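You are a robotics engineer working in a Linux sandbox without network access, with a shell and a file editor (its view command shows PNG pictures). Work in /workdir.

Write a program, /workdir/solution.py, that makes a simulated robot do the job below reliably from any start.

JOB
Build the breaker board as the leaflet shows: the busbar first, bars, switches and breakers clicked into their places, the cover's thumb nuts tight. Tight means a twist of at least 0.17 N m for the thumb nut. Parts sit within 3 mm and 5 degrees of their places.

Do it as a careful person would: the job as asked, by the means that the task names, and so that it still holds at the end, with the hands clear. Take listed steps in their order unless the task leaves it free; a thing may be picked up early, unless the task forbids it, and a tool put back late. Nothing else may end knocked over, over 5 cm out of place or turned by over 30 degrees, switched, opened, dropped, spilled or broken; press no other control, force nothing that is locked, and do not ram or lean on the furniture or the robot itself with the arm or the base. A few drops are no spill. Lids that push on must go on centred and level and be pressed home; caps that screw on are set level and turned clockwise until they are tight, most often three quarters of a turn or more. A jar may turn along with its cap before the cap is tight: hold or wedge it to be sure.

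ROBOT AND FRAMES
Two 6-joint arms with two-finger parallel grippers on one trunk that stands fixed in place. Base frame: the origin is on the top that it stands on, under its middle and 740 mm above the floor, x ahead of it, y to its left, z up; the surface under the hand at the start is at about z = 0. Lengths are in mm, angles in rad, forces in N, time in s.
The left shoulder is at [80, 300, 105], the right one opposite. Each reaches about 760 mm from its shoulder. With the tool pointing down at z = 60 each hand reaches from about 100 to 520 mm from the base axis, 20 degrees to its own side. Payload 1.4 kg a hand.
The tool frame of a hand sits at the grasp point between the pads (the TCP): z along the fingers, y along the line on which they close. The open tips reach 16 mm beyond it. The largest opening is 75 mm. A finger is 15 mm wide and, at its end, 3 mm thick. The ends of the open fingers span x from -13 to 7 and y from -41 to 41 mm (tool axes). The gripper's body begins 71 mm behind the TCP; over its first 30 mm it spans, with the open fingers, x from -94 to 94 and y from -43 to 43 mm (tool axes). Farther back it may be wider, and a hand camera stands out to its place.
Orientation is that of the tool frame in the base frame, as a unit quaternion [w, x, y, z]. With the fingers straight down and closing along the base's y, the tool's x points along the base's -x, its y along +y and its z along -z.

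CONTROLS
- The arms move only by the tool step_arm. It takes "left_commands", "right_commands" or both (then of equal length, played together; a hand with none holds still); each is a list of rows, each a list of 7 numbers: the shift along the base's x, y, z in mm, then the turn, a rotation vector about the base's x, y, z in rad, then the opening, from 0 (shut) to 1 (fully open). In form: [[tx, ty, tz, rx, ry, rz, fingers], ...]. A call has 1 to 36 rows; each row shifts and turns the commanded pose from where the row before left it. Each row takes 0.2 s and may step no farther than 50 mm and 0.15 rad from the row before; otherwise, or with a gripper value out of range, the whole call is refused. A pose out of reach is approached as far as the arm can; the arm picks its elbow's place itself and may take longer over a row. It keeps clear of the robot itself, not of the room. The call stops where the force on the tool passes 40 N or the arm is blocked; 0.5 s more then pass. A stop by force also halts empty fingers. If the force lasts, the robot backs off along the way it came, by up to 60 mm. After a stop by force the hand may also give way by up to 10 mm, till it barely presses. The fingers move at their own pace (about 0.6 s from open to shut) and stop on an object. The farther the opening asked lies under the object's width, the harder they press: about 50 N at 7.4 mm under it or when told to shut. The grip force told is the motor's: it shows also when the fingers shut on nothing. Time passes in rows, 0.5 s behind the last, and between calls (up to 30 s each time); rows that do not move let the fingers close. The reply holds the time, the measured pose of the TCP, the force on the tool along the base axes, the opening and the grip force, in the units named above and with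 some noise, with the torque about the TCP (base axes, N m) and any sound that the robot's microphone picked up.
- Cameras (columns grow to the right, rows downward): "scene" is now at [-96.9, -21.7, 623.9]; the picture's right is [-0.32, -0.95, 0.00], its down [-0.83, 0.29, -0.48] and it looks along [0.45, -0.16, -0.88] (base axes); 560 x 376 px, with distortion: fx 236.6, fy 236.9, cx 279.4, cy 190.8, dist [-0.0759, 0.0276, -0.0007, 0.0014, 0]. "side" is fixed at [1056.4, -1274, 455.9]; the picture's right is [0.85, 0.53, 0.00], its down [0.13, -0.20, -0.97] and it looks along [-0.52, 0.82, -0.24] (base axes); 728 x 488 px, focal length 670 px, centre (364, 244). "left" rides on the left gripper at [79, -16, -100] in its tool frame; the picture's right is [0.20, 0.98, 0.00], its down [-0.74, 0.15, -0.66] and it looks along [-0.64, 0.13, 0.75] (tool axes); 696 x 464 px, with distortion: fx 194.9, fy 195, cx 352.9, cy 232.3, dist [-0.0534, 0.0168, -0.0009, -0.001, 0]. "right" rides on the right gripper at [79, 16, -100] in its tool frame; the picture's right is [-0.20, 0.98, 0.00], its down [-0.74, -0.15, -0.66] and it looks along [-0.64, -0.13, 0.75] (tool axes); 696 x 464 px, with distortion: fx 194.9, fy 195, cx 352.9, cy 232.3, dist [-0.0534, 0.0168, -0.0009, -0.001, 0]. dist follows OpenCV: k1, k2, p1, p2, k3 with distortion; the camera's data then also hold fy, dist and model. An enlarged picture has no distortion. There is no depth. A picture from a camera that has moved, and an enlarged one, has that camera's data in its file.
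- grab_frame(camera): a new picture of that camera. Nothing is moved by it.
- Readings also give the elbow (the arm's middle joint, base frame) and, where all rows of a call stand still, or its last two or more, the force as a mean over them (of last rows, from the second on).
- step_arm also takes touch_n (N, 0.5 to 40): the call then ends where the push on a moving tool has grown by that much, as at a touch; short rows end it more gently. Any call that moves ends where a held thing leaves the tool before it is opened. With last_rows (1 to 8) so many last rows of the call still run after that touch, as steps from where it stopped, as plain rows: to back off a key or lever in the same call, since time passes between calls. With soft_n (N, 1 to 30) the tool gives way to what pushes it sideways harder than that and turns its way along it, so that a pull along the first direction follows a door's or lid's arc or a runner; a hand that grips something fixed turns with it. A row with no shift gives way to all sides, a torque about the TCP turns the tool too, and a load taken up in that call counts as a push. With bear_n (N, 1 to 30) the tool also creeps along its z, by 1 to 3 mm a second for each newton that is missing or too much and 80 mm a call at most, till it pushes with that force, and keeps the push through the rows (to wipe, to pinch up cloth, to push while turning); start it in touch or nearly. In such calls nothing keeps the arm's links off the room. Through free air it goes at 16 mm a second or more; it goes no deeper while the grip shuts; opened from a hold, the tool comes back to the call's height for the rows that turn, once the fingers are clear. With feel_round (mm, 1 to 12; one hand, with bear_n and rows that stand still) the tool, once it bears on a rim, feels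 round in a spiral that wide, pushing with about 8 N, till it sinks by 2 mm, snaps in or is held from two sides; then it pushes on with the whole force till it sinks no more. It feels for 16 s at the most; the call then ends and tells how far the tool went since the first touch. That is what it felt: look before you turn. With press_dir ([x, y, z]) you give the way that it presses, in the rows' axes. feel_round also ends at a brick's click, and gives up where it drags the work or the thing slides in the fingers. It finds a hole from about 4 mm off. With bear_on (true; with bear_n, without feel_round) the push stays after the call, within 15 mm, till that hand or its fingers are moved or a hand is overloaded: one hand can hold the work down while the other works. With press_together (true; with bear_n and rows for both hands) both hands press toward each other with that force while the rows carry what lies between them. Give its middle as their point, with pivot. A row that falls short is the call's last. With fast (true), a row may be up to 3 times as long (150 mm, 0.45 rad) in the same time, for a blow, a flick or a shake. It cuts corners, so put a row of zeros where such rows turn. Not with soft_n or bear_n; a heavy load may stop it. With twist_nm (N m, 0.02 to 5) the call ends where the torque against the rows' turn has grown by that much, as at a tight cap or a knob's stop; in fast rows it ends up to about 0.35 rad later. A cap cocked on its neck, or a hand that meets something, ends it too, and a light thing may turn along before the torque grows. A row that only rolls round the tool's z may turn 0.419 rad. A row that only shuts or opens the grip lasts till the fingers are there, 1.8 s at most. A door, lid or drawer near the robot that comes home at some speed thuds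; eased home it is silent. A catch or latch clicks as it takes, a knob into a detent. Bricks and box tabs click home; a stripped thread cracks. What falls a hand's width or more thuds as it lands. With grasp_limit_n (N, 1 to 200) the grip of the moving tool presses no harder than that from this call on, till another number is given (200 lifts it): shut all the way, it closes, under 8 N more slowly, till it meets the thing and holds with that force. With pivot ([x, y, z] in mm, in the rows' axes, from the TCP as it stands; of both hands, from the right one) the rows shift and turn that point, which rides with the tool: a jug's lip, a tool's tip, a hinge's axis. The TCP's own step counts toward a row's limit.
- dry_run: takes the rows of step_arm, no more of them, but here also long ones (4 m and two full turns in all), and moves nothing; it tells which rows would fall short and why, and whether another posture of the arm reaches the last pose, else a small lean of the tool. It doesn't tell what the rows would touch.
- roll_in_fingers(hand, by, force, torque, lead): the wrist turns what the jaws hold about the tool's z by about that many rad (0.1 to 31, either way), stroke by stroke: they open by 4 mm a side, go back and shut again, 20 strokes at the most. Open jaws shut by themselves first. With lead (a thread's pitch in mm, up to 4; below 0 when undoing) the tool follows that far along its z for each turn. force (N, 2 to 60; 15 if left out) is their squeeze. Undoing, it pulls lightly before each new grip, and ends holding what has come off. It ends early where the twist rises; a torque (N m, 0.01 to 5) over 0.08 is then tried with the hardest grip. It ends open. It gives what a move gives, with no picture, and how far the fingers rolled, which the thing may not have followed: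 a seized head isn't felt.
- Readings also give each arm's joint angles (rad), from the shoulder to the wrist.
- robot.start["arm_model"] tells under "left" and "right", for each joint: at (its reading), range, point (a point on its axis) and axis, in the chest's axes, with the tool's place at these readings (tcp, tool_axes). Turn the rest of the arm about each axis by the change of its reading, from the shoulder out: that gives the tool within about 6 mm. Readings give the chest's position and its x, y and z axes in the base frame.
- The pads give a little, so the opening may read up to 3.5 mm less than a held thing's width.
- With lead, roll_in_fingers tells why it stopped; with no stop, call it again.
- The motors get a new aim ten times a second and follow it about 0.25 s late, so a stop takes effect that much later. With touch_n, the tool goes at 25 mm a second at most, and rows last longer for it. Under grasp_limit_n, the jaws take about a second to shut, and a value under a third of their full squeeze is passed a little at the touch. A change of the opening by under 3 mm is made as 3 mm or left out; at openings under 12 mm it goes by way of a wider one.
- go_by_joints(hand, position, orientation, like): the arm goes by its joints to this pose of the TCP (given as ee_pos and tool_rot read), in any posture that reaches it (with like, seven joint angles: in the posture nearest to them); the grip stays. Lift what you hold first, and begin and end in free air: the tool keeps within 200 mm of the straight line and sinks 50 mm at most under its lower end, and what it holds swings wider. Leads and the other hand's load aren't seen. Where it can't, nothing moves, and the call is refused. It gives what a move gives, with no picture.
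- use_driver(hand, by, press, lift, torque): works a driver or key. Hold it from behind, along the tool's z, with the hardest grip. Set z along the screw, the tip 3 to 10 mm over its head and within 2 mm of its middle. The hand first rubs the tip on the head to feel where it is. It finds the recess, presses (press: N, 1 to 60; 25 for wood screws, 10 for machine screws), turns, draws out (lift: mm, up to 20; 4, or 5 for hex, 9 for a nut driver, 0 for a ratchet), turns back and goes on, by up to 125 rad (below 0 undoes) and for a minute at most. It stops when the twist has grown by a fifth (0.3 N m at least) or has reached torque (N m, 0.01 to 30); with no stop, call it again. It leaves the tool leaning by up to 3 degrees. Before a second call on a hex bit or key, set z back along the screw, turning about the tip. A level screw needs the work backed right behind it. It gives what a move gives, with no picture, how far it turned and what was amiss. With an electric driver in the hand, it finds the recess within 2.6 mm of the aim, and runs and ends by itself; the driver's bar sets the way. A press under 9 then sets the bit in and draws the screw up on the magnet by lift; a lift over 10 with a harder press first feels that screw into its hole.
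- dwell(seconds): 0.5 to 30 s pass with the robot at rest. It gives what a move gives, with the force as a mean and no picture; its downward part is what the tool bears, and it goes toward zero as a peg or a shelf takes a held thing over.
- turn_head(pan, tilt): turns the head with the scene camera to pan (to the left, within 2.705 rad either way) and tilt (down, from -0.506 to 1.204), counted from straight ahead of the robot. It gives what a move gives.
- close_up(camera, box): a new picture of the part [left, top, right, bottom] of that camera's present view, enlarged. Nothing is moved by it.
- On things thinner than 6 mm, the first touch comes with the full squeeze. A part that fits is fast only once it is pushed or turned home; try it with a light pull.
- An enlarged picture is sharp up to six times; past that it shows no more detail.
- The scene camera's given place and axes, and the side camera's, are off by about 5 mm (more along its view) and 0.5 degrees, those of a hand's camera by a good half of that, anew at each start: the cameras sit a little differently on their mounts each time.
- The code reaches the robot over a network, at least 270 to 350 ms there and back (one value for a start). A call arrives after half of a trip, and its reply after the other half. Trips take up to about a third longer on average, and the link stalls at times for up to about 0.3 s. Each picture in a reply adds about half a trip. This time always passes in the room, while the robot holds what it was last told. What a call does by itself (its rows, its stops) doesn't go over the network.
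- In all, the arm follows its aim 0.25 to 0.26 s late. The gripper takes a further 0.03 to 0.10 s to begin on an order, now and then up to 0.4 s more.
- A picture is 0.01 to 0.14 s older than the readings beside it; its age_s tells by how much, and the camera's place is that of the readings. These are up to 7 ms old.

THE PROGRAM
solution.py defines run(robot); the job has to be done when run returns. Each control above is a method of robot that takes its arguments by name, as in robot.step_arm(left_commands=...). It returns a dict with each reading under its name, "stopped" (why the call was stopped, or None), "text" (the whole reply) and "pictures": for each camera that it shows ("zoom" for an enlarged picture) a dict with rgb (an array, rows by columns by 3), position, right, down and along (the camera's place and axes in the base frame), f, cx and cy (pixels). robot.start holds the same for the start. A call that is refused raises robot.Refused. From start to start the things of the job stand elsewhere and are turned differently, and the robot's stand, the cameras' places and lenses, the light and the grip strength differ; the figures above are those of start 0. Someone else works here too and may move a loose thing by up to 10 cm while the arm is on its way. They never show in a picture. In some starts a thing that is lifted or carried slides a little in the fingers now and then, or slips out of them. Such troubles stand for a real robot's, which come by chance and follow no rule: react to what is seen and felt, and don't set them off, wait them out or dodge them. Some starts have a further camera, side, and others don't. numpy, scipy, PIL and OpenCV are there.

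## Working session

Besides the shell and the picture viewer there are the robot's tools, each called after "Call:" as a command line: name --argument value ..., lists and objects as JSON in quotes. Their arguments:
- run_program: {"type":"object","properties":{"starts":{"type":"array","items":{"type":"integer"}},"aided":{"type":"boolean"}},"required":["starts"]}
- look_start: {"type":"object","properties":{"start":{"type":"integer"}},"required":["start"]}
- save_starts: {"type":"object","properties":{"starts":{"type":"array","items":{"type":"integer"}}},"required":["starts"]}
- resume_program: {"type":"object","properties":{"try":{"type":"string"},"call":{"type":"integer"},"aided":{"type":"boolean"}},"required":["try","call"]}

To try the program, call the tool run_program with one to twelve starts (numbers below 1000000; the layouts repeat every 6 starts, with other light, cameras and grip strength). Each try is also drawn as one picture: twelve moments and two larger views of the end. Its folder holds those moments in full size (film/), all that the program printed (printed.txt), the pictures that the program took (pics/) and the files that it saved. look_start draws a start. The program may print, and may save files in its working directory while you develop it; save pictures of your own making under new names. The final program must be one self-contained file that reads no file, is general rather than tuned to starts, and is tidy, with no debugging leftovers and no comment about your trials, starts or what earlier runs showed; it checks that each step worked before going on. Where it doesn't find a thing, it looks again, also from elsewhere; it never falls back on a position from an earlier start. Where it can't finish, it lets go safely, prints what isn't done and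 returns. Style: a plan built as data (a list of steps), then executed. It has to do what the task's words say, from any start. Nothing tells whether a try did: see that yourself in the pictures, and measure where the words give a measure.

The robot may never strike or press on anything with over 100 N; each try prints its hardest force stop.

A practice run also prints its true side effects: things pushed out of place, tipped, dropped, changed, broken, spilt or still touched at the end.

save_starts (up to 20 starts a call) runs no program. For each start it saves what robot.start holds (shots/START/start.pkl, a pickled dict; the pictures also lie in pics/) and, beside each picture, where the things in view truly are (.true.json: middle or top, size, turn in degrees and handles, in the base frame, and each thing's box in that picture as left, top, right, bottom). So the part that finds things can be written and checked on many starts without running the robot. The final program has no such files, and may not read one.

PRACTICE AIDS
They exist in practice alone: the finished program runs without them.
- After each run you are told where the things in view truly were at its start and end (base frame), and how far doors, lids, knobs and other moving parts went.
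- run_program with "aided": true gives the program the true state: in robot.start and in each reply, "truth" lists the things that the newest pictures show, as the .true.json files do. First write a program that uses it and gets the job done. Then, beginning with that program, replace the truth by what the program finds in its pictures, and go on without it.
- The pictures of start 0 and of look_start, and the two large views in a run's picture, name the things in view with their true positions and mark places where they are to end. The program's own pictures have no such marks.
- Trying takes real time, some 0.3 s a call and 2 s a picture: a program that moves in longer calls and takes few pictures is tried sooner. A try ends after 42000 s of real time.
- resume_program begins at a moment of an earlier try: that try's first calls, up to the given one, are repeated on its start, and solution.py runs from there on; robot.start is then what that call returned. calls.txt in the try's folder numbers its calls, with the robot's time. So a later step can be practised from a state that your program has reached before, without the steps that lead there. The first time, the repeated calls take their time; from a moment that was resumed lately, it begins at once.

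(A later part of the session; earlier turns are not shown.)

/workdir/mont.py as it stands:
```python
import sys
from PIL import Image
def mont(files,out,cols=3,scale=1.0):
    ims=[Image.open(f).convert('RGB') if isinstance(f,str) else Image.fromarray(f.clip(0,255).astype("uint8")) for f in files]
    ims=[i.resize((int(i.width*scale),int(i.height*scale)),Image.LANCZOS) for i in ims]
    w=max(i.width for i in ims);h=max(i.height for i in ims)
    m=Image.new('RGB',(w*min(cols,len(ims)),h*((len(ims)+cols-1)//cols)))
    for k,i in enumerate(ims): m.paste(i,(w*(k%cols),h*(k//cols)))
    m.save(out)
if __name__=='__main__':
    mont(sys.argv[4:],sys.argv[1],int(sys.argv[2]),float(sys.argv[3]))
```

```bash
cd /workdir && cat exp/prop.py
```

```text
MAX_TROUBLES, ATTEMPTS = 40, 6
_travel, DROPPED, RNG = travel, collections.Counter(), None
def travel(world, arm, end):
    """practice only: lets some parts go on the way, to rehearse finding and righting them"""
    global RNG
    RNG = RNG or np.random.default_rng(int(abs(SPY.start['right_ee_pos'][2]) * 1000))
    thing, key = arm.held, len(world.built)
    nut = thing and thing.kind.name == 'thumb nut'
    if thing and key >= 3 and DROPPED[key] < 1 and arm.chain.room(end) >= 0:
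        route = way_to(world, arm, end)
        spots = [apply(inv(world.board.T) @ arm.tool(q) @ thing.in_hand, thing.shape.middle) for q in route]
        out = [max(abs(p[0]) - 116, abs(p[1]) - 81) for p in spots]
        ks = [k for k, o in enumerate(out) if (60 < o and k < len(route) / 2 and spots[k][2] > 60 if nut else 10 < o < 55)]
        if key == 11: ks = list(range(2, len(route) // 2))
        if ks:
            DROPPED[key] += 1
            if RNG.random() < (1 if nut else 0.45):
                k = int(RNG.choice(ks)); arm.play(arm.lead(route[:k + 1]))
                if nut:
                    goal = moved(arm.tool(), (0, 0, 0), arm.tool()[:3, 1] * RNG.uniform(-0.7, 0.7)); q = arm.angles(goal, arm.q)
                    if arm.chain.room(q) > 0.02 and clearance(world, arm, q) > 9: arm.slide(goal)
                arm.held = None; arm.squeeze(arm.opening + 12); log('DROPPED', thing.kind.name, spots[k].round())
                raise Trouble('practice: let go')
    _travel(world, arm, end)
```

```bash
cd /workdir && ./lg 061 132 647 730 'XXXX' | cut -c1-190 | head -90
```

```text
[647] match yellow breaker [(0.71, 576)] [0.3 0. 0.2 -0. 0.1 0. ] 
[647] MOVE yellow breaker [217.3 32.9] right cost 14.4 tip [-2. 0. 57.] tilt 53 lean 0 w 45 [250. -230.] 
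[647] travel left [391. 282. 114.] height 200 spare -0.2 margins [14. 18.] 
[649] travel right [144. -26. 55.] height 145 spare 1 margins [22 22] 
[655] match yellow breaker [(0.59, 555)] [2.9 3.6 -1.8 -0.4 -0.6 -0.9] 
[662] match yellow breaker [(0.55, 544)] [-0.1 -0.6 -0.6 0. -0. -0.1] 
[663] at grasp [-1.1 -0.5 -0.2 -0.2 -0. -0.1] [-0.9 0.6 0.1] 
[664] truth yellow breaker [198.0, 21.0, 9.0] -140.0 {'tilt': 90, 'foot_top_z': [0.0, 18.0]} 
[665] truth yellow breaker [196.0, 19.0, 31.0] 29.0 {'tilt': 90, 'foot_top_z': [22.0, 40.0]} 
[666] truth yellow breaker [196.0, 18.0, 31.0] 37.0 {'tilt': 90, 'foot_top_z': [22.0, 40.0]} 
[667] truth yellow breaker [196.0, 19.0, 31.0] 31.0 {'tilt': 90, 'foot_top_z': [23.0, 40.0]} 
[668] truth yellow breaker [196.0, 19.0, 32.0] 30.0 {'tilt': 90, 'foot_top_z': [23.0, 40.0]} 
[669] truth yellow breaker [196.0, 19.0, 32.0] 22.0 {'tilt': 90, 'foot_top_z': [23.0, 41.0]} 
[670] truth yellow breaker [196.0, 19.0, 32.0] 20.0 {'tilt': 90, 'foot_top_z': [23.0, 41.0]} 
[671] truth yellow breaker [196.0, 19.0, 32.0] 11.0 {'tilt': 90, 'foot_top_z': [23.0, 41.0]} 
[672] truth yellow breaker [196.0, 19.0, 32.0] 9.0 {'tilt': 90, 'foot_top_z': [23.0, 41.0]} 
[673] truth yellow breaker [196.0, 19.0, 32.0] 6.0 {'tilt': 90, 'foot_top_z': [23.0, 41.0]} 
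[673] match yellow breaker [(0.37, 455)] [0.6 0.2 0. 0. 0.2 0.1] 
[673] in hand [-0.5 -0.3 1.4 -0.3 0.4 0.4] 44.5 
[673] travel right [249. -240. 93.] height 300 spare -10.2 margins [22 22] 
[673] detour 9 
[674] truth yellow breaker [499.0, -305.0, 200.0] -110.0 {'tilt': 74, 'foot_top_z': [154.0, 245.0]} 
[675] truth yellow breaker [262.0, -217.0, 64.0] -94.0 {'tilt': 1, 'foot_top_z': [27.0, 102.0]} 
[679] truth yellow breaker [261.0, -216.0, 64.0] -94.0 {'tilt': 1, 'foot_top_z': [27.0, 102.0]} 
[679] match yellow breaker [(0.44, 442)] [-0.5 -0.9 0.9 -0.2 0.1 0.1] 
[679] match thumb nut [] [] 
[680] truth yellow breaker [265.0, -221.0, 43.0] -94.0 {'tilt': 2, 'foot_top_z': [5.0, 82.0]} 
[681] truth yellow breaker [263.0, -219.0, 38.0] -94.0 {'tilt': 1, 'foot_top_z': [0.0, 75.0]} 
[682] truth yellow breaker [264.0, -217.0, 39.0] -94.0 {'tilt': 3, 'foot_top_z': [0.0, 77.0]} 
[683] truth yellow breaker [265.0, -215.0, 40.0] -95.0 {'tilt': 5, 'foot_top_z': [0.0, 79.0]} 
[683] put down [-9.4 -3.8 2.7 -4.5 4.6 -1.1] [-1.2 0. 2.7] 
[685] truth yellow breaker [263.0, -213.0, 37.0] -96.0 {'tilt': 0, 'foot_top_z': [0.0, 75.0]} 
[686] truth yellow breaker [264.0, -214.0, 37.0] -95.0 {'tilt': 0, 'foot_top_z': [0.0, 75.0]} 
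[692] match yellow breaker [(0.6, 530)] [2.7 1. -2.6 2.7 -4.6 0.4] 
[692] surprise 88 
[692] TROUBLE the yellow breaker is not where it was 
[694] travel right [198. -610. 121.] height 0 spare 1 margins [22 22] 
[706] find cover 0 [(0.7, [646.0, -319.0, -5.0], [-0.0, -0.0, 1.0]), (np.float64(0.47), [504.0, 61.0, -0.0], [0.0, 0.0, 1.0]), (0.07, [48.0, -496.0, -0.0], [0.0, -0.0, 1.
[706] find blue breaker 0 [(0.74, [118.0, -116.0, -0.0], [0.0, -0.0, 1.0]), (0.67, [214.0, 181.0, -1.0], [-0.0, -0.0, 1.0])] 
[706] find blue breaker 0 [(0.67, [214.0, 181.0, -1.0], [-0.0, -0.0, 1.0])] 
[706] find green breaker 0 [(np.float64(0.05), [238.0, 88.0, 0.0], [0.0, 0.0, 1.0])] 
[706] find thumb nut 0 [(0.9, [288.0, -289.0, 0.0], [-0.0, 0.0, 1.0]), (0.89, [353.0, -294.0, 0.0], [-0.0, 0.0, 1.0]), (0.32, [587.0, 198.0, -0.0], [-0.0, -0.0, 1.0])] 
[706] find thumb nut 0 [(0.89, [353.0, -294.0, 0.0], [-0.0, 0.0, 1.0]), (0.32, [587.0, 198.0, -0.0], [-0.0, -0.0, 1.0]), (0.23, [655.0, -177.0, 0.0], [0.0, -0.0, 1.0])] 
[706] find yellow breaker 0 [(0.81, [466.0, -87.0, 8.0], [-1.0, 0.0, -0.0]), (0.8, [466.0, -87.0, 8.0], [-1.0, 0.0, -0.0]), (0.67, [253.0, -224.0, -1.0], [0.0, -0.0, 1.0]
[706] find yellow breaker 0 [(0.67, [253.0, -224.0, -1.0], [0.0, -0.0, 1.0]), (0.47, [313.0, 52.0, 8.0], [1.0, -0.0, -0.0]), (0.46, [313.0, 52.0, 8.0], [1.0, -0.0, -0.0])
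[706] find yellow breaker 12 [(0.66, [253.0, -223.0, 0.0], [0.0, -0.0, 1.0]), (0.46, [311.0, 51.0, 10.0], [1.0, -0.0, -0.0]), (0.46, [311.0, 51.0, 10.0], [1.0, -0.0, -0.0
[706] find yellow breaker 45 [(0.66, [253.0, -223.0, 0.0], [0.0, -0.0, 1.0]), (0.56, [445.0, -86.0, 32.0], [1.0, -0.1, -0.1]), (0.56, [445.0, -86.0, 32.0], [1.0, -0.1, -0
[706] find yellow breaker 85 [(0.66, [253.0, -223.0, 0.0], [0.0, -0.0, 1.0]), (0.46, [311.0, 51.0, 10.0], [1.0, -0.0, -0.0]), (0.46, [311.0, 51.0, 10.0], [1.0, -0.0, -0.0
[706] find green breaker 0 [(0.34, [156.0, -459.0, 42.0], [0.0, 1.0, -0.0]), (0.34, [156.0, -459.0, 42.0], [-0.0, -1.0, -0.0]), (0.32, [438.0, 47.0, 42.0], [0.0, -1.0, 0.
[706] find green breaker 12 [(0.36, [152.0, -453.0, 51.0], [0.0, 1.0, -0.2]), (0.36, [152.0, -453.0, 51.0], [-0.0, -1.0, -0.2]), (0.33, [490.0, 189.0, 19.0], [-0.9, -0.3,
[706] find green breaker 45 [(0.51, [298.0, 47.0, 30.0], [1.0, -0.1, 0.1]), (0.51, [298.0, 47.0, 30.0], [1.0, -0.1, 0.1]), (0.41, [446.0, -85.0, 29.0], [-1.0, 0.1, 0.0])]
[706] find green breaker 85 [(0.51, [298.0, 47.0, 30.0], [1.0, -0.1, 0.1]), (0.51, [298.0, 47.0, 30.0], [1.0, -0.1, 0.1]), (0.23, [622.0, -122.0, 93.0], [-0.9, 0.3, -0.2]
[717] find green breaker 0 [(np.float64(0.04), [237.0, 86.0, -0.0], [0.0, -0.0, 1.0])] 
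[717] find green breaker 0 [(0.31, [436.0, 48.0, 42.0], [0.0, -1.0, 0.0]), (0.31, [436.0, 48.0, 42.0], [-0.0, -1.0, 0.0]), (0.22, [130.0, -406.0, 42.0], [0.0, 1.0, -0.0])
[717] find green breaker 12 [(0.37, [485.0, 187.0, 21.0], [-0.9, -0.3, 0.4]), (0.3, [277.0, 38.0, 68.0], [-0.0, -1.0, -0.2]), (0.3, [314.0, -206.0, 69.0], [0.2, 1.0, -0.1
[717] find green breaker 45 [(0.54, [298.0, 49.0, 29.0], [1.0, -0.1, 0.0]), (0.54, [298.0, 49.0, 29.0], [1.0, -0.1, 0.0]), (0.39, [446.0, -85.0, 29.0], [-1.0, 0.0, -0.0])
[717] find green breaker 85 [(0.54, [298.0, 49.0, 29.0], [1.0, -0.1, 0.0]), (0.54, [298.0, 49.0, 29.0], [1.0, -0.1, 0.0]), (0.36, [429.0, 55.0, 103.0], [0.0, 1.0, 0.1])] 
[728] find green breaker 0 [] 
[728] find green breaker 0 [(0.26, [444.0, 50.0, 42.0], [-0.0, 1.0, 0.0]), (0.26, [444.0, 50.0, 42.0], [-0.0, 1.0, 0.0]), (0.23, [574.0, -75.0, 42.0], [0.0, -1.0, 0.0])] 
[728] find green breaker 12 [(np.float64(0.29), [426.0, 59.0, 30.0], [-1.0, -0.2, -0.1]), (0.28, [288.0, 44.0, 71.0], [0.0, 1.0, -0.3]), (0.28, [430.0, 52.0, 36.0], [1.0,
[728] find green breaker 45 [(0.56, [303.0, 49.0, 29.0], [1.0, -0.1, 0.1]), (0.55, [303.0, 49.0, 29.0], [1.0, -0.1, 0.1]), (0.46, [453.0, -85.0, 28.0], [-1.0, 0.1, 0.0])]
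[728] STEP 6 yellow breaker t=1298 
[728] MOVE yellow breaker [465.8 -87.5] right cost 20.6 tip [3. -35. 23.] tilt 90 lean 0 w 46 [423.8 -408.4] 
[728] travel right [488. -77. 61.] height 145 spare 1 margins [22. 19.] 
```

```bash
cd /workdir && ./lg 061 132 590 625 'find' | cut -c1-190 | head -40; ./lg 061 132 840 945 'find|match' | cut -c1-190 | head -60; cat dev.py | head -60
```

```text
[590] travel right [126. 74. 111.] height 145 spare 1 margins [22. 20.] 
[594] match yellow breaker [(0.65, 619)] [-1.3 -2. 4.4 0.1 0.2 0.1] 
[599] match yellow breaker [(0.64, 617)] [-1. 0.3 1.1 0. 0.1 -0.1] 
[603] at grasp [0.4 0.3 1. 0.3 -0. -0.1] [-0.1 2.2 0.3] 
[605] truth yellow breaker [135.0, 80.0, 57.0] -35.0 {'tilt': 1, 'foot_top_z': [19.0, 95.0]} 
[606] truth yellow breaker [134.0, 80.0, 57.0] -35.0 {'tilt': 1, 'foot_top_z': [19.0, 95.0]} 
[607] match yellow breaker [(0.6, 590)] [1.8 0.4 1.4 -0.1 -0.1 -0.2] 
[607] in hand [1.9 0.3 2. 0.1 -0.1 -0.2] 44.5 
[607] travel right [411. -182. 121.] height 200 spare 1.0 margins [21. 13.] 
[608] truth yellow breaker [350.0, -32.0, 177.0] -41.0 {'tilt': 14, 'foot_top_z': [130.0, 223.0]} 
[609] truth yellow breaker [350.0, 35.0, 9.0] 125.0 {'tilt': 90, 'foot_top_z': [0.0, 17.0]} 
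[609] truth yellow breaker [504.0, -48.0, 9.0] -134.0 {'tilt': 90, 'foot_top_z': [0.0, 17.0]} 
[609] truth green breaker [299.0, 93.0, 9.0] 129.0 {'tilt': 90, 'foot_top_z': [0.0, 17.0]} 
[609] DROPPED yellow breaker [-129. 43. 174.] 
[609] TROUBLE practice: let go 
[610] travel right [198. -610. 120.] height 145 spare -1.0 margins [3. 22.] 
[623] STEP 6 yellow breaker t=1042 
[623] MOVE yellow breaker [360.3 -8.1] left cost 13.9 tip [-3. -35. 23.] tilt 90 lean 0 w 46 [219. 33.1] 
[623] travel left [322. -6. 67.] height 230 spare 1.0 margins [15. 22.] 
[840] press 15 [0.4 0. 9.7] [0. -0. -0.] 
[841] truth yellow breaker [417.0, -162.0, 63.0] -45.0 {'tilt': 1, 'foot_top_z': [26.0, 101.0]} 
[841] press 20 [1.6 0.1 16.9] [0. -0. 0.] 
[842] press 25 [0.6 -0.6 21.7] [0. 0. 0.] 
[843] truth yellow breaker [417.0, -162.0, 62.0] -45.0 {'tilt': 1, 'foot_top_z': [25.0, 100.0]} 
[843] ! step_arm None ['heard: snap'] 
[843] press 30 [2.2 1.2 26.4] [-0.5 0.4 -0.1] 
[845] truth yellow breaker [416.0, -162.0, 62.0] -45.0 {'tilt': 0, 'foot_top_z': [25.0, 100.0]} 
[848] seated yellow breaker [0.2 -0. -0.1 0.1 -0.1 -0.2] 
[848] STEP 7 yellow breaker t=1516 
[848] MOVE green breaker [303.3 48.8] left cost 14.6 tip [-3. -35. 23.] tilt 90 lean 0 w 46 [137. 129.2] 
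[848] travel right [199. -611. 122.] height 145 spare 1.0 margins [11. 22.] 
[849] travel left [270. 48. 91.] height 200 spare 1.0 margins [17. 22.] 
[859] at grasp [-0. 0.3 -0.1 -0.3 -0.3 0.1] [1.5 -0.2 -1. ] 
[860] truth green breaker [299.0, 93.0, 9.0] -117.0 {'tilt': 90, 'foot_top_z': [0.0, 18.0]} 
[861] truth green breaker [299.0, 93.0, 33.0] -52.0 {'tilt': 90, 'foot_top_z': [24.0, 42.0]} 
[863] in hand [-1.8 -0. 0.5 0.3 1. -0.1] 46.4 
[863] travel left [113. 96. 52.] height 120 spare 1.0 margins [9. 22.] 
[863] travel left [113. 96. 52.] height 120 spare 1.0 margins [9. 22.] 
[864] truth green breaker [107.0, 140.0, 31.0] 176.0 {'tilt': 91, 'foot_top_z': [22.0, 41.0]} 
[865] truth green breaker [107.0, 140.0, 31.0] 177.0 {'tilt': 91, 'foot_top_z': [22.0, 41.0]} 
[867] truth green breaker [106.0, 140.0, 14.0] 118.0 {'tilt': 90, 'foot_top_z': [5.0, 23.0]} 
[868] truth green breaker [106.0, 143.0, 10.0] -83.0 {'tilt': 90, 'foot_top_z': [0.0, 19.0]} 
[868] put down [1.1 2.7 1.6 -0.2 0.5 -1.9] [-1.9 1.4 5.6] 
[870] truth green breaker [106.0, 143.0, 9.0] 179.0 {'tilt': 90, 'foot_top_z': [0.0, 17.0]} 
[873] MOVE yellow breaker [313.2 51.5] left cost 10.1 tip [-3. -35. 23.] tilt 90 lean 0 w 46 [332. 69.8] 
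[873] travel left [275. 51. 67.] height 70 spare 1.0 margins [19. 22.] 
[876] TROUBLE the yellow breaker is not where it was 
[878] travel left [390. 281. 114.] height 200 spare 1 margins [22. 16.] 
[901] STEP 7 yellow breaker t=1653 
[901] MOVE green breaker [127.3 131.4] left cost 9.0 tip [-2. 0. 55.] tilt 58 lean 0 w 45 [310. 40.] 
[901] travel left [45. 126. 86.] height 300 spare -20.4 margins [16. 22.] 
[901] detour 270 
[911] at grasp [1.1 4.6 -1.7 -1.5 0.4 0.6] [-1.2 -1.3 3.2] 
[911] TROUBLE the fingers do not get round the green breaker 
[913] travel left [390. 283. 116.] height 300 spare -40.4 margins [10. 17.] 
[913] detour 232 
[914] travel left [390. 283. 116.] height 300 spare -28.7 margins [19. 17.] 
[914] detour 234 
[915] TROUBLE the arm was stopped on its way 
[917] travel left [390. 283. 115.] height 300 spare -23.6 margins [22. 17.] 
[917] detour 203 
[942] STEP 7 yellow breaker t=1790 
[942] MOVE green breaker [129.6 130.8] left cost 10.5 tip [2. 0. 55.] tilt 58 lean 0 w 45 [310. 40.] 
[942] travel left [43. 129. 78.] height 300 spare -50.4 margins [22 22] 
[942] TROUBLE there is no free way 
exec(open('/workdir/src/a_geom.py').read())
import json,pickle,glob
from PIL import Image
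from mont import mont
np.set_printoptions(precision=2,suppress=True,linewidth=170)
def load(f):
    f=f[:-4] if f.endswith('.png') else f
    c=json.load(open(f+'.json'))
    for k in('position','right','down','along','dist'):
        if k in c: c[k]=np.array(c[k],float)
    c['rgb']=np.array(Image.open(f+'.png').convert('RGB')); return c
def pic(run,n): return load(glob.glob(f'/workdir/runs/{run}/pics/{n:03d}_*.png')[0])
def campose(c): return pose(np.array([c['right'],c['down'],c['along']]).T,c['position'])
def back(c,u,z):
    d=c['along']+c['right']*(u[0]-c['cx'])/c['f']+c['down']*(u[1]-c['cy'])/c['f']
    return c['position']+d*(z-c['position'][2])/d[2]
def rectify(c,T,xr,yr,s=4,grid=10):
    X,Y=np.meshgrid(np.arange(xr[0],xr[1],1/s),np.arange(yr[1],yr[0],-1/s))
    P=apply(inv(campose(c))@T,np.stack([X,Y,0*X],-1))
    im=cv2.remap(c['rgb'],(c['f']*P[...,0]/P[...,2]+c['cx']-.5).astype('f4'),(c['f']*P[...,1]/P[...,2]+c['cy']-.5).astype('f4'),cv2.INTER_CUBIC)
    return im
def gridded(im,xr,yr,s=4,grid=10):
    im=im.copy()
    for x in range(-(-xr[0]//grid)*grid,xr[1],grid):
        for y in range(-(-yr[0]//grid)*grid,yr[1],grid):
            cv2.circle(im,(int((x-xr[0])*s),int((yr[1]-y)*s)),1,(255,0,0),-1)
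        if x%(2*grid)==0: cv2.putText(im,str(x),(int((x-xr[0])*s)-10,12),0,.4,(255,255,0))
    for y in range(-(-yr[0]//grid)*grid,yr[1],grid):
        if y%(2*grid)==0: cv2.putText(im,str(y),(0,int((yr[1]-y)*s)+4),0,.4,(255,255,0))
    return im
for f in('b_shape','d_view'): exec(open(f'/workdir/src/{f}.py').read())
def draw(view,items,others=(),k=2):
    im=cv2.resize(view.rgb,None,fx=k,fy=k,interpolation=cv2.INTER_CUBIC)
    for shape,T in items:
        e=Edges(view,shape,T,[o for o in list(items)+list(others) if o[1] is not T],most=3000)
        for u in e.pixels: cv2.circle(im,tuple(((u+.5)*k*16-8).astype(int)),12,(255,0,0),-1,cv2.LINE_AA,4)
    return im
def shot(run,n):
    fs=sorted(glob.glob(f'/workdir/runs/{run}/pics/*.png')); out=[]
    for f in fs:
        k=int(f.split('/')[-1][:3])
        if k==n: out.append(View(load(f)))
        elif k>n and out:
            if 'zoom' not in f: break
            v=View(load(f))
            if np.linalg.norm(v.T[:3,3]-out[0].T[:3,3])<1: v.T=out[0].T; out.append(v)
    return out
def bundle(make,P,free,shots,Ts,spacing=2.037,iters=(7,5,4,4,3),others=None,prior=2.):
    P=dict(P); Ts=list(Ts); n=len(free)
    for reach in iters:
        S=Shape(make(P),spacing); Sd=[Shape(make({**P,k:P[k]+1e-4}),spacing) for k in free]
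        A=np.eye(n)/prior**2; b=np.zeros(n); sc=[]
        for i,vs in enumerate(shots):
            oth=others[i] if others else ()
            f=fit_pose(vs,S,Ts[i],doubt(10,5),oth,reaches=(reach,),most=2500); T=Ts[i]=f.T; sc.append(f.score)
            H=np.zeros((6+n,6+n)); g=np.zeros(6+n)
            for v in vs:
                e=Edges(v,S,T,oth,2500)
                if len(e)<5: continue
                pl,me=e.candidates(reach); sig=np.hypot(.6,.2*e.scale*reach/3)
```

```bash
cd /workdir && for s in 134 135; do echo == $s; grep -E "TROUBLE|MOVE|DROP|detour" runs/061_start$s/log.txt | sed 's/  */ /g' | cut -c1-150 | tail -42; done; sed -n 60,120p dev.py
```

```text
== 134
[18] MOVE busbar [ 372. -442.4] right cost 0.0 tip [-3. 0. 4.] tilt 10 lean 0 w 7 direct
[76] MOVE blue neutral bar [ 425.1 -334.5] right cost 0.0 tip [-3. 0. 5.] tilt 12 lean 0 w 12 direct
[124] MOVE green earth bar [ 553.7 -445.6] right cost 1.5 tip [-3. 0. 5.] tilt 18 lean 0 w 12 direct
[175] MOVE black main switch [253.5 50.1] right cost 0.0 tip [-2. 0. 50.] tilt 4 lean 0 w 45 direct
[222] MOVE orange safety switch [ 205.2 -212.5] right cost 0.0 tip [-2. 0. 50.] tilt 4 lean 0 w 45 direct
[244] DROPPED orange safety switch [ -73. -131. 161.]
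[244] TROUBLE practice: let go
[259] MOVE orange safety switch [ 271.2 -205.1] right cost 0.0 tip [-2. 0. 50.] tilt 4 lean 0 w 45 direct
[306] MOVE red breaker [100.8 27.2] left cost 3.3 tip [-2. 0. 50.] tilt 6 lean 0 w 45 [130. 70.]
[332] MOVE red breaker [127. 73.4] right cost 0.9 tip [ 2. 0. 50.] tilt 4 lean 0 w 45 direct
[350] DROPPED red breaker [-145. 33. 171.]
[350] TROUBLE practice: let go
[364] MOVE red breaker [ 211.7 -267.8] right cost 11.2 tip [ 3. -35. 23.] tilt 90 lean 0 w 46 [ 214.2 -340.6]
[387] MOVE red breaker [ 211.8 -337. ] right cost 11.7 tip [ 2. 0. 55.] tilt 62 lean 0 w 45 [ 310. -380.]
[417] MOVE red breaker [ 308.7 -376.8] right cost 0.0 tip [ 2. 0. 50.] tilt 4 lean 0 w 45 direct
[462] MOVE yellow breaker [376.7 56. ] left cost 3.2 tip [ 2. 0. 50.] tilt 4 lean 0 w 45 [280. 40.]
[487] MOVE yellow breaker [279.9 40.8] right cost 0.0 tip [ 2. 0. 50.] tilt 4 lean 0 w 45 direct
[543] MOVE yellow breaker [47.9 97.2] left cost 3.2 tip [ 2. 0. 50.] tilt 4 lean 0 w 45 [130. 70.]
[566] MOVE yellow breaker [127.7 72.7] right cost 0.6 tip [ 2. 0. 50.] tilt 4 lean 0 w 45 direct
[583] DROPPED yellow breaker [-148. 40. 173.]
[583] TROUBLE practice: let go
[597] MOVE yellow breaker [364.5 94. ] left cost 19.8 tip [ 2. 0. 55.] tilt 88 lean 0 w 45 [264.7 44. ]
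[621] MOVE yellow breaker [263.2 48.5] right cost 14.0 tip [ 2. 0. 57.] tilt 53 lean 0 w 45 [ 190. -110.]
[657] TROUBLE the yellow breaker is not where it was
[671] MOVE yellow breaker [ 183.4 -100.1] right cost 0.0 tip [ 2. 0. 50.] tilt 4 lean 0 w 45 direct
[724] MOVE blue breaker [145.2 -14. ] right cost 0.0 tip [ 2. 0. 50.] tilt 4 lean 0 w 45 direct
[739] DROPPED blue breaker [-136. 4. 179.]
[739] TROUBLE practice: let go
[753] MOVE blue breaker [270.8 203.9] left cost 3.8 tip [ 2. 0. 50.] tilt 4 lean 0 w 45 [220. 70.]
[775] MOVE blue breaker [217.1 73. ] right cost 0.1 tip [ 2. 0. 50.] tilt 4 lean 0 w 45 direct
[826] MOVE blue breaker [409.8 165.9] left cost 12.7 tip [-2. 0. 57.] tilt 47 lean 0 w 45 [250. 40.]
[853] MOVE blue breaker [244.6 37.3] right cost 0.8 tip [ 2. 0. 50.] tilt 4 lean 0 w 45 direct
[879] DROPPED blue breaker [-157. 44. 172.]
[879] TROUBLE practice: let go
[894] MOVE green breaker [324. 115.1] left cost 13.7 tip [-2. 0. 57.] tilt 53 lean 0 w 45 [460. 280.]
[917] TROUBLE the arm was stopped on its way
[922] TROUBLE something is in the way under the green breaker
[961] TROUBLE the blue breaker cannot be grasped
[1042] TROUBLE no blue breaker is in sight
[1124] TROUBLE no blue breaker is in sight
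== 135
[18] MOVE busbar [ 413.5 -414. ] right cost 0.0 tip [-3. 0. 4.] tilt 10 lean 0 w 7 direct
[72] MOVE blue neutral bar [ 501.2 -333.1] right cost 0.0 tip [-3. 0. 5.] tilt 12 lean 0 w 12 direct
[120] MOVE green earth bar [ 570.8 -497.2] right cost 3.0 tip [-3. 0. 5.] tilt 24 lean 0 w 12 direct
[169] MOVE black main switch [346.1 149. ] left cost 6.0 tip [ 0. 0. 50.] tilt 28 lean 0 w 45 direct
[227] MOVE orange safety switch [171.4 -99.8] left cost 2.1 tip [-2. 0. 50.] tilt 4 lean 0 w 45 [ 160. -110.]
[253] MOVE orange safety switch [ 157.7 -109.3] right cost 0.5 tip [-2. 0. 50.] tilt 4 lean 0 w 45 direct
[311] MOVE red breaker [127.7 17. ] left cost 2.7 tip [ 2. 0. 50.] tilt 4 lean 0 w 45 [160. -50.]
[338] MOVE red breaker [157.4 -49.1] right cost 1.5 tip [ 4. 0. 50.] tilt 10 lean 0 w 45 direct
[385] MOVE yellow breaker [ 78.4 -83.6] right cost 2.7 tip [ 2. 0. 50.] tilt 6 lean 0 w 45 [ 100. -110.]
[425] MOVE yellow breaker [ 102.6 -113.7] right cost 1.5 tip [ 4. 0. 50.] tilt 10 lean 0 w 45 direct
[466] MOVE yellow breaker [395.4 68. ] left cost 3.3 tip [ 2. 0. 50.] tilt 4 lean 0 w 45 [310. 40.]
[494] MOVE yellow breaker [307.8 42.3] right cost 1.5 tip [ 4. 0. 50.] tilt 10 lean 0 w 45 direct
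[545] MOVE blue breaker [232.8 17.8] right cost 2.7 tip [ 4. 0. 50.] tilt 10 lean 0 w 45 direct
[560] DROPPED blue breaker [-154. 36. 173.]
[560] TROUBLE practice: let go
[632] MOVE blue breaker [114.7 123.5] left cost 4.1 tip [ 2. 0. 50.] tilt 4 lean 0 w 45 [160. -20.]
[665] MOVE blue breaker [157.5 -19.4] right cost 2.6 tip [ 4. 0. 50.] tilt 10 lean 0 w 45 direct
[729] MOVE blue breaker [ 318.4 -645.1] right cost 12.0 tip [ 0. 0. 30.] tilt 80 lean 0 w 17 [ 336.7 -534.3]
[735] TROUBLE the blue breaker is not where it was
[816] MOVE blue breaker [369.8 35.8] left cost 11.2 tip [ 3. -35. 23.] tilt 90 lean 0 w 46 [317.6 40.5]
[832] DROPPED blue breaker [-149. 131. 48.]
[832] TROUBLE practice: let go
[847] MOVE blue breaker [351.6 52.1] left cost 10.6 tip [ 3. 35. 23.] tilt 90 lean 0 w 46 [375.6 80.3]
[873] MOVE blue breaker [375.7 82.5] left cost 8.3 tip [ 2. 0. 57.] tilt 53 lean 0 w 45 [340. 70.]
[898] MOVE blue breaker [349.5 72.4] right cost 2.8 tip [ 5. 0. 50.] tilt 15 lean 0 w 45 direct
[952] MOVE green breaker [196.8 94.6] left cost 2.4 tip [ 2. 0. 50.] tilt 4 lean 0 w 45 [190. 70.]
[975] MOVE green breaker [189.2 71.2] right cost 2.8 tip [ 5. 0. 50.] tilt 15 lean 0 w 45 direct
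[1005] DROPPED green breaker [-136. 60. 171.]
[1005] TROUBLE practice: let go
[1020] MOVE green breaker [396.2 272.9] left cost 11.3 tip [ 3. 35. 23.] tilt 90 lean 0 w 46 [346.7 95.2]
[1031] TROUBLE the fingers do not get round the green breaker
[1046] MOVE green breaker [396.2 272.9] left cost 14.3 tip [ 3. 35. 23.] tilt 90 lean 0 w 46 [346.7 95.2]
[1056] TROUBLE the fingers do not get round the green breaker
[1070] TROUBLE the green breaker cannot be grasped
[1081] MOVE green breaker [396.2 272.9] left cost 11.3 tip [ 3. 35. 23.] tilt 90 lean 0 w 46 [346.7 95.2]
[1095] TROUBLE the fingers do not get round the green breaker
[1110] MOVE green breaker [396.2 272.9] left cost 14.3 tip [ 3. 35. 23.] tilt 90 lean 0 w 46 [346.7 95.2]
[1122] TROUBLE the fingers do not get round the green breaker
                pl,me=e.candidates(reach); sig=np.hypot(.6,.2*e.scale*reach/3)
                like=me*np.exp(-.5*(pl/sig[:,None]/1.5)**2); sh=like/(like.sum(1,keepdims=True)+.1)
                eye=apply(inv(T),v.T[:3,3]); J=e.jacobian(T,T[:3,3])
                Jd=np.stack([(((s.outline(eye)[1][e.index]-e.local)@T[:3,:3].T)*J[:,:3]).sum(1)/1e-4 for s in Sd],1)
                J=np.hstack([J,Jd]); w=e.weight/sig**2*.3
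                H+=J.T@(J*(w*sh.sum(1))[:,None]); g+=J.T@(w*(sh*pl).sum(1))
            K=np.linalg.inv(H[:6,:6]+np.linalg.inv(doubt(10,5)))
            A+=H[6:,6:]-H[6:,:6]@K@H[:6,6:]; b+=g[6:]-H[6:,:6]@K@g[:6]
        d=np.linalg.solve(A,b)
        for k,x in zip(free,d): P[k]+=x
    sd=np.sqrt(np.diag(np.linalg.inv(A)))
    print(' '.join(f'{k}={P[k]:.2f}({s:.2f})' for k,s in zip(free,sd))); print('scores',np.array(sc))
    return P,Ts
def plot(series,w=500,h=350,title=''):
    im=np.full((h,w,3),255,np.uint8); X=np.concatenate([s[0] for s in series]);Y=np.concatenate([s[1] for s in series])
    x0,x1,y0,y1=X.min(),X.max()+1e-9,Y.min(),Y.max()+1e-9
    f=lambda x,y:(int(40+(x-x0)/(x1-x0)*(w-50)),int(h-20-(y-y0)/(y1-y0)*(h-35)))
    for k in range(5):
        x=x0+(x1-x0)*k/4;y=y0+(y1-y0)*k/4
        cv2.line(im,f(x,y0),f(x,y1),(220,)*3);cv2.line(im,f(x0,y),f(x1,y),(220,)*3)
        cv2.putText(im,f'{x:.3g}',(f(x,y0)[0]-15,h-5),0,.35,(0,0,0));cv2.putText(im,f'{y:.3g}',(0,f(x0,y)[1]),0,.35,(0,0,0))
    cv2.putText(im,title,(60,12),0,.45,(0,0,0))
    for s,c in zip(series,[(0,0,255),(255,0,0),(0,160,0),(200,120,0),(160,0,160),(0,160,160)]):
        p=[f(x,y) for x,y in zip(*s)]
        cv2.polylines(im,[np.array(p)],False,c,1)
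        for u in p: cv2.circle(im,u,2,c,-1)
    return im
def logged(run):
    """(call number, views, state after the following non-picture call's start) for each hand picture of a Spy run"""
    d=glob.glob(f'/workdir/runs/{run}*')[0]; L=pickle.load(open(d+'/log.pkl','rb')); S=pickle.load(open(d+'/states.pkl','rb'))
    fs=[f for f in sorted(glob.glob(d+'/pics/*.png')) if not f.split('/')[-1].startswith('000')]
    calls=[l for l in L if l[1] in('grab_frame','close_up')]; fs=fs[-len(calls):]; out=[]
    for (n,name,k,r),f in zip(calls,fs):
        if name=='grab_frame': out.append([n,k['camera'],[f]])
        elif out: out[-1][0]=n; out[-1][2].append(f)
    res=[]
    for n,cam,ff in out:
        if cam in('left','right'):
            st=S[n]; a=st['arms'][cam]; c=Chain.__new__(Chain); c.__dict__.update(a['chainvars']); e=a['errors']
            tool=moved(c.forward(a['q']+e[:6]),e[6:9]+e[9:12],e[12:])
            res.append(dict(n=n,files=ff,cam=tool@a['mount'],tool=tool,opening=a['opening'],held=None if a['heldi'] is None else st['things'][a['heldi']]['name'],T={t['name']:t['T'] for t in st['things']},side=cam))
    return res
def views_of(s): return [View(load(f),s['cam']) for f in s['files']]
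for f in('c_models','cc_kinds','dd_find'): exec(open(f'/workdir/src/{f}.py').read())
def pano(s,run='015'):
    fs=sorted(glob.glob(f'/workdir/runs/{run}_start{s}/pics/*zoom.png'))[-9:]; return stitched([load(fs[k]) for k in (4,1,3,5,7,0,2,6,8)])
def truth(s):
    t=[]
    for k in (s%6,s%6+6,s%6+12):
      for f in glob.glob(f'/workdir/shots/{k}/pics/*.true.json'):
        for u in json.load(open(f))['things']:
            if not any(u['centre']==v['centre'] for v in t): t.append(u)
    return t
def ground(v,u,z):
    d=v.T[:3,:3]@np.r_[(np.array(u)-v.centre)/v.focal,1]; return v.T[:3,3]+d*(z-v.T[2,3])/d[2]
def log(*a): print(*a)
def d6(A,B):
    D=inv(A)@B; return np.r_[D[:3,3],np.degrees(rotvec_of(D[:3,:3]))].round(1)
for f in('e_arm','f_world','g_plan'): exec(open(f'/workdir/src/{f}.py').read())
class Fake:
    def __init__(s,n): s.start=pickle.load(open(f'/workdir/shots/{n}/start.pkl','rb'))
```

```bash
cd /workdir && ./lg 061 135 1020 1033 'XXXX' | cut -c1-190 | head -30; echo; ./lg 061 134 879 965 'XXXX' | grep -v "find " | cut -c1-190 | head -60; sed -n 120,175p dev.py
```

```text
[1020] find cover 0 [(0.82, [694.0, -308.0, -1.0], [0.0, -0.0, 1.0]), (np.float64(0.36), [525.0, 97.0, 0.0], [0.0, -0.0, 1.0]), (0.07, [52.0, -500.0, -0.0], [0.0, 0.0, 1.
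[1020] find thumb nut 0 [(0.88, [275.0, -253.0, 0.0], [-0.0, 0.0, 1.0]), (0.86, [254.0, -201.0, 0.0], [-0.0, 0.0, 1.0]), (0.33, [697.0, -151.0, 0.0], [0.0, 0.0, 1.0])] 
[1020] find thumb nut 0 [(0.86, [254.0, -201.0, 0.0], [-0.0, 0.0, 1.0]), (0.33, [697.0, -151.0, 0.0], [0.0, 0.0, 1.0]), (0.23, [807.0, -364.0, 0.0], [-0.0, -0.0, 1.0])] 
[1020] find green breaker 0 [(0.76, [396.0, 273.0, 8.0], [-1.0, -0.0, -0.0]), (0.75, [396.0, 273.0, 8.0], [-1.0, -0.0, -0.0]), (0.33, [458.0, 85.0, 42.0], [0.0, -1.0, 0.0
[1020] STEP 10 green breaker t=1997 
[1020] MOVE green breaker [396.2 272.9] left cost 11.3 tip [3. 35. 23.] tilt 90 lean 0 w 46 [346.7 95.2] 
[1020] travel left [428. 295. 67.] height 0 spare 0.0 margins [-0. 22.] 
[1023] match green breaker [(0.7, 579)] [1.6 8. -5.2 -0.1 1.3 0.9] 
[1027] ! step_arm stopped in row 2 (left hand): the arm was blocked (forearm on something outside); the commanded pose is now the measured one ['the left forearm leant on
[1029] match green breaker [(0.7, 580)] [1.9 -0.5 -0.8 0. 0.8 0.1] 
[1031] ! step_arm stopped in row 2 (left hand): the arm was blocked; the commanded pose is now the measured one ['the left forearm leant on something, up to 43 N', 'harde
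[1031] at grasp [8.1 -20.4 -31.5 6.1 -2.8 2.5] [0.5 -0.6 0.7] 
[1031] TROUBLE the fingers do not get round the green breaker 
[1033] travel left [386. 287. 108.] height 95 spare -0.8 margins [22. 0.] 

[879] truth blue breaker [179.0, 107.0, 36.0] -98.0 {'tilt': 134, 'foot_top_z': [-20.0, 93.0]} 
[879] ! step_arm None ['heard: thud'] 
[879] DROPPED blue breaker [-157. 44. 172.] 
[879] TROUBLE practice: let go 
[881] travel right [220. -588. 120.] height 260 spare 1.0 margins [11. 22.] 
[894] STEP 9 blue breaker t=1582 
[894] MOVE green breaker [324. 115.1] left cost 13.7 tip [-2. 0. 57.] tilt 53 lean 0 w 45 [460. 280.] 
[894] travel left [254. 177. 74.] height 145 spare 1.0 margins [5. 22.] 
[897] match green breaker [(0.59, 223)] [-17.4 10.5 -1.2 1.2 0.6 -1.1] 
[897] match blue breaker [(0.15, 87)] [0.3 1.7 0.3 0.4 0. 0. ] 
[900] match green breaker [(0.68, 433)] [-4.7 -0.7 -4.1 -1. -0.4 0.4] 
[910] at grasp [-1.7 0.2 -1.5 0.4 -0.4 -0.1] [-0.2 -0.6 -1.8] 
[911] truth green breaker [315.0, 135.0, 9.0] 17.0 {'tilt': 90, 'foot_top_z': [0.0, 18.0]} 
[912] truth green breaker [311.0, 137.0, 31.0] -25.0 {'tilt': 89, 'foot_top_z': [21.0, 40.0]} 
[914] match green breaker [(0.52, 453)] [-2.1 0.8 -1.6 1.2 0.4 -0.2] 
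[914] in hand [-4.4 1.4 -1.4 1.4 0.7 -0.5] 44.2 
[914] travel left [454. 293. 96.] height 300 spare -3.9 margins [6. 22.] 
[915] truth green breaker [412.0, 193.0, 223.0] 81.0 {'tilt': 37, 'foot_top_z': [170.0, 275.0]} 
[916] truth green breaker [438.0, 204.0, 250.0] 102.0 {'tilt': 5, 'foot_top_z': [209.0, 291.0]} 
[916] ! step_arm stopped in row 14 (left hand): the arm was blocked (forearm on something outside); the commanded pose is now the measured one ['the left forearm leant on
[916] travel left [455. 293. 95.] height 200 spare 0.0 margins [15. 22.] 
[917] truth green breaker [453.0, 208.0, 238.0] 102.0 {'tilt': 14, 'foot_top_z': [192.0, 284.0]} 
[917] ! step_arm stopped in row 7 (left hand): the arm was blocked (forearm on something outside); the commanded pose is now the measured one ['the left forearm leant on 
[917] TROUBLE the arm was stopped on its way 
[917] travel left [169. 50. 96.] height 145 spare -0.7 margins [4. 22.] 
[918] truth blue breaker [178.0, 107.0, 36.0] -98.0 {'tilt': 134, 'foot_top_z': [-20.0, 92.0]} 
[918] truth green breaker [165.0, 39.0, 79.0] 47.0 {'tilt': 3, 'foot_top_z': [40.0, 119.0]} 
[918] ! step_arm stopped in row 21 (left hand): the force on the tool passed its limit at 40 N (the readings are from after the stop); the commanded pose is now the measu
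[920] match green breaker [(0.49, 467)] [0.7 0.1 0.5 0.1 -0.8 -0. ] 
[921] truth blue breaker [176.0, 99.0, 37.0] -101.0 {'tilt': 133, 'foot_top_z': [-20.0, 94.0]} 
[921] truth green breaker [167.0, 20.0, 92.0] 50.0 {'tilt': 11, 'foot_top_z': [53.0, 131.0]} 
[922] truth blue breaker [175.0, 96.0, 37.0] -101.0 {'tilt': 132, 'foot_top_z': [-19.0, 94.0]} 
[922] truth green breaker [170.0, 13.0, 90.0] 52.0 {'tilt': 15, 'foot_top_z': [49.0, 132.0]} 
[922] put down [-22.6 -10.4 51.1 5.5 13.2 5.6] [2.5 -1.5 19.8] 
[922] TROUBLE something is in the way under the green breaker 
[923] truth blue breaker [175.0, 99.0, 37.0] -101.0 {'tilt': 134, 'foot_top_z': [-19.0, 94.0]} 
[923] truth green breaker [173.0, 22.0, 80.0] 49.0 {'tilt': 7, 'foot_top_z': [41.0, 119.0]} 
[923] travel left [200. -40. 96.] height 0 spare 1 margins [22 22] 
[924] truth blue breaker [175.0, 107.0, 36.0] -106.0 {'tilt': 134, 'foot_top_z': [-20.0, 92.0]} 
[924] truth green breaker [199.0, -48.0, 45.0] 44.0 {'tilt': 3, 'foot_top_z': [7.0, 84.0]} 
[926] truth green breaker [200.0, -48.0, 45.0] 44.0 {'tilt': 3, 'foot_top_z': [7.0, 84.0]} 
[926] match green breaker [(0.59, 463)] [-0.4 -0.2 0. -0.2 0.5 0.1] 
[927] truth green breaker [200.0, -53.0, 39.0] 44.0 {'tilt': 2, 'foot_top_z': [1.0, 77.0]} 
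[928] truth green breaker [200.0, -57.0, 44.0] 45.0 {'tilt': 2, 'foot_top_z': [6.0, 83.0]} 
[929] truth green breaker [199.0, -57.0, 37.0] 45.0 {'tilt': 1, 'foot_top_z': [0.0, 75.0]} 
[930] truth green breaker [198.0, -57.0, 37.0] 45.0 {'tilt': 1, 'foot_top_z': [0.0, 75.0]} 
[931] truth green breaker [197.0, -58.0, 38.0] 45.0 {'tilt': 2, 'foot_top_z': [0.0, 75.0]} 
[932] truth green breaker [197.0, -59.0, 38.0] 45.0 {'tilt': 2, 'foot_top_z': [0.0, 76.0]} 
[933] truth green breaker [195.0, -60.0, 38.0] 45.0 {'tilt': 4, 'foot_top_z': [0.0, 77.0]} 
[933] put down [-8.5 2.8 0.9 2.2 3.5 0. ] [-1.1 1.2 1.9] 
[934] truth green breaker [196.0, -60.0, 38.0] 45.0 {'tilt': 4, 'foot_top_z': [0.0, 77.0]} 
[935] truth green breaker [194.0, -61.0, 37.0] 45.0 {'tilt': 0, 'foot_top_z': [0.0, 75.0]} 
[938] match green breaker [(0.66, 547)] [2. -0.8 -1.1 -0.6 -3.2 -0. ] 
[938] travel left [389. 303. 110.] height 200 spare 1.0 margins [21. 9.] 
[961] STEP 9 blue breaker t=1742 
[961] TROUBLE the blue breaker cannot be grasped 
    def __init__(s,n): s.start=pickle.load(open(f'/workdir/shots/{n}/start.pkl','rb'))
for f in('h_hand','i_job'): exec(open(f'/workdir/src/{f}.py').read())
class Dump:
    def __init__(s,run):
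        s.dir=glob.glob(f'/workdir/runs/{run}*')[0]; s.__dict__.update(pickle.load(open(s.dir+'/dump.pkl','rb')))
        s.files=[f for f in sorted(glob.glob(s.dir+'/pics/*.png'),key=lambda f:int(f.split('/')[-1].split('_')[0])) if not f.split('/')[-1].startswith('000_')][-s.pics:]
    def views(s,m): return [View(load(s.files[t-1]),T) for t,T in m['views']]
    def shape(s,name,merged):
        sh=KINDS[name].shape
        return Shape(sh.solids+[x.shifted(p) for n,p in merged for x in KINDS[n].shape.solids],3.0) if name=='board' and merged else sh
    def others(s,m): return [(stand_shape(),np.eye(4))]+[(s.shape(n,m['merged']),T) for n,T in m['others']]+[b for side,o,T in m['arms'] for b in((fingers_shape(round(o)),T),(palm_shape(side),T))]
    def at(s,n): return [m for m in s.matches if m['n']==n]
    def overlay(s,n,which=None,k=1.0):
        ims=None
        for m in s.at(n):
            vs=s.views(m); T=m['fit'][0] if m['fit'] else m['prior']
            if ims is None: ims={t:cv2.resize(v.rgb,None,fx=k,fy=k,interpolation=cv2.INTER_CUBIC) for (t,_),v in zip(m['views'],vs)}
            for (t,_),v in zip(m['views'],vs):
                if t in ims:
                    for u in Edges(v,s.shape(m['name'],m['merged']),T,s.others(m),2500).pixels: cv2.circle(ims[t],tuple((((u+.5)*k-.5)*16).astype(int)),10,(0,255,255) if m['name']=='board' else (255,0,255),-1,cv2.LINE_AA,4)
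        ims=list(ims.values()); return ims if which is None else [ims[i] for i in which]
    def world(s,n):
        class R: start=s.start
        w=World(R,[st.part for st in PLAN]); st=pickle.loads(pickle.dumps(s.states[n])); w.elbow_room=s.elbow_room; w.__dict__.update(st['rest']); things=[]
        for d in st['things']:
            t=Thing(KINDS[d.pop('name')],d['T'],1,1); (w.fixed if d.pop('fixed') else w.loose).append(t); t.__dict__.update(d); things.append(t)
        w.board=next((t for t in w.fixed if t.kind.name=='board'),None); w.board and setattr(w.board,"shape",s.shape("board",st["merged"]))
        for a,d in zip(w.arms,st['arms']):
            i=d.pop('heldi'); a.__dict__.update(d); a.held=None if i is None else things[i]
        return w
def pano2(run):
    fs=sorted(glob.glob(f'/workdir/runs/{run}*/pics/*zoom.png'),key=lambda f:int(f.split('/')[-1].split('_')[0]))[-9:]; v=stitched([load(f) for f in fs]); v.even_out(TABLE_SAMPLES); return v
def calls(run,a,b,side):
    D=Dump(run)
    for n,name,k,r in D.calls:
        if a<=n<=b and name=='step_arm' and side+'_commands' in k:
            rows=np.array(k[side+'_commands']); odd=[l[:200] for l in r['text'].split('\n') if not l.startswith(('t:','left_','right_','chest','head','right joints','left joints','truth'))]
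            print(n,len(rows),rows[:,:3].sum(0).round(0),np.array(r[side+'_ee_pos']).round(0),np.array(r[side+'_joint angles'])[[0,1,3,4,5,6]],np.array(r[side+'_wrist_force']).round(0),r[side+'_width'],*odd)
def pano1(run):
    fs=sorted(glob.glob(f'/workdir/runs/{run}*/pics/*zoom.png'),key=lambda f:int(f.split('/')[-1].split('_')[0]))[2:11]; v=stitched([load(f) for f in fs]); v.even_out(TABLE_SAMPLES); return v
```

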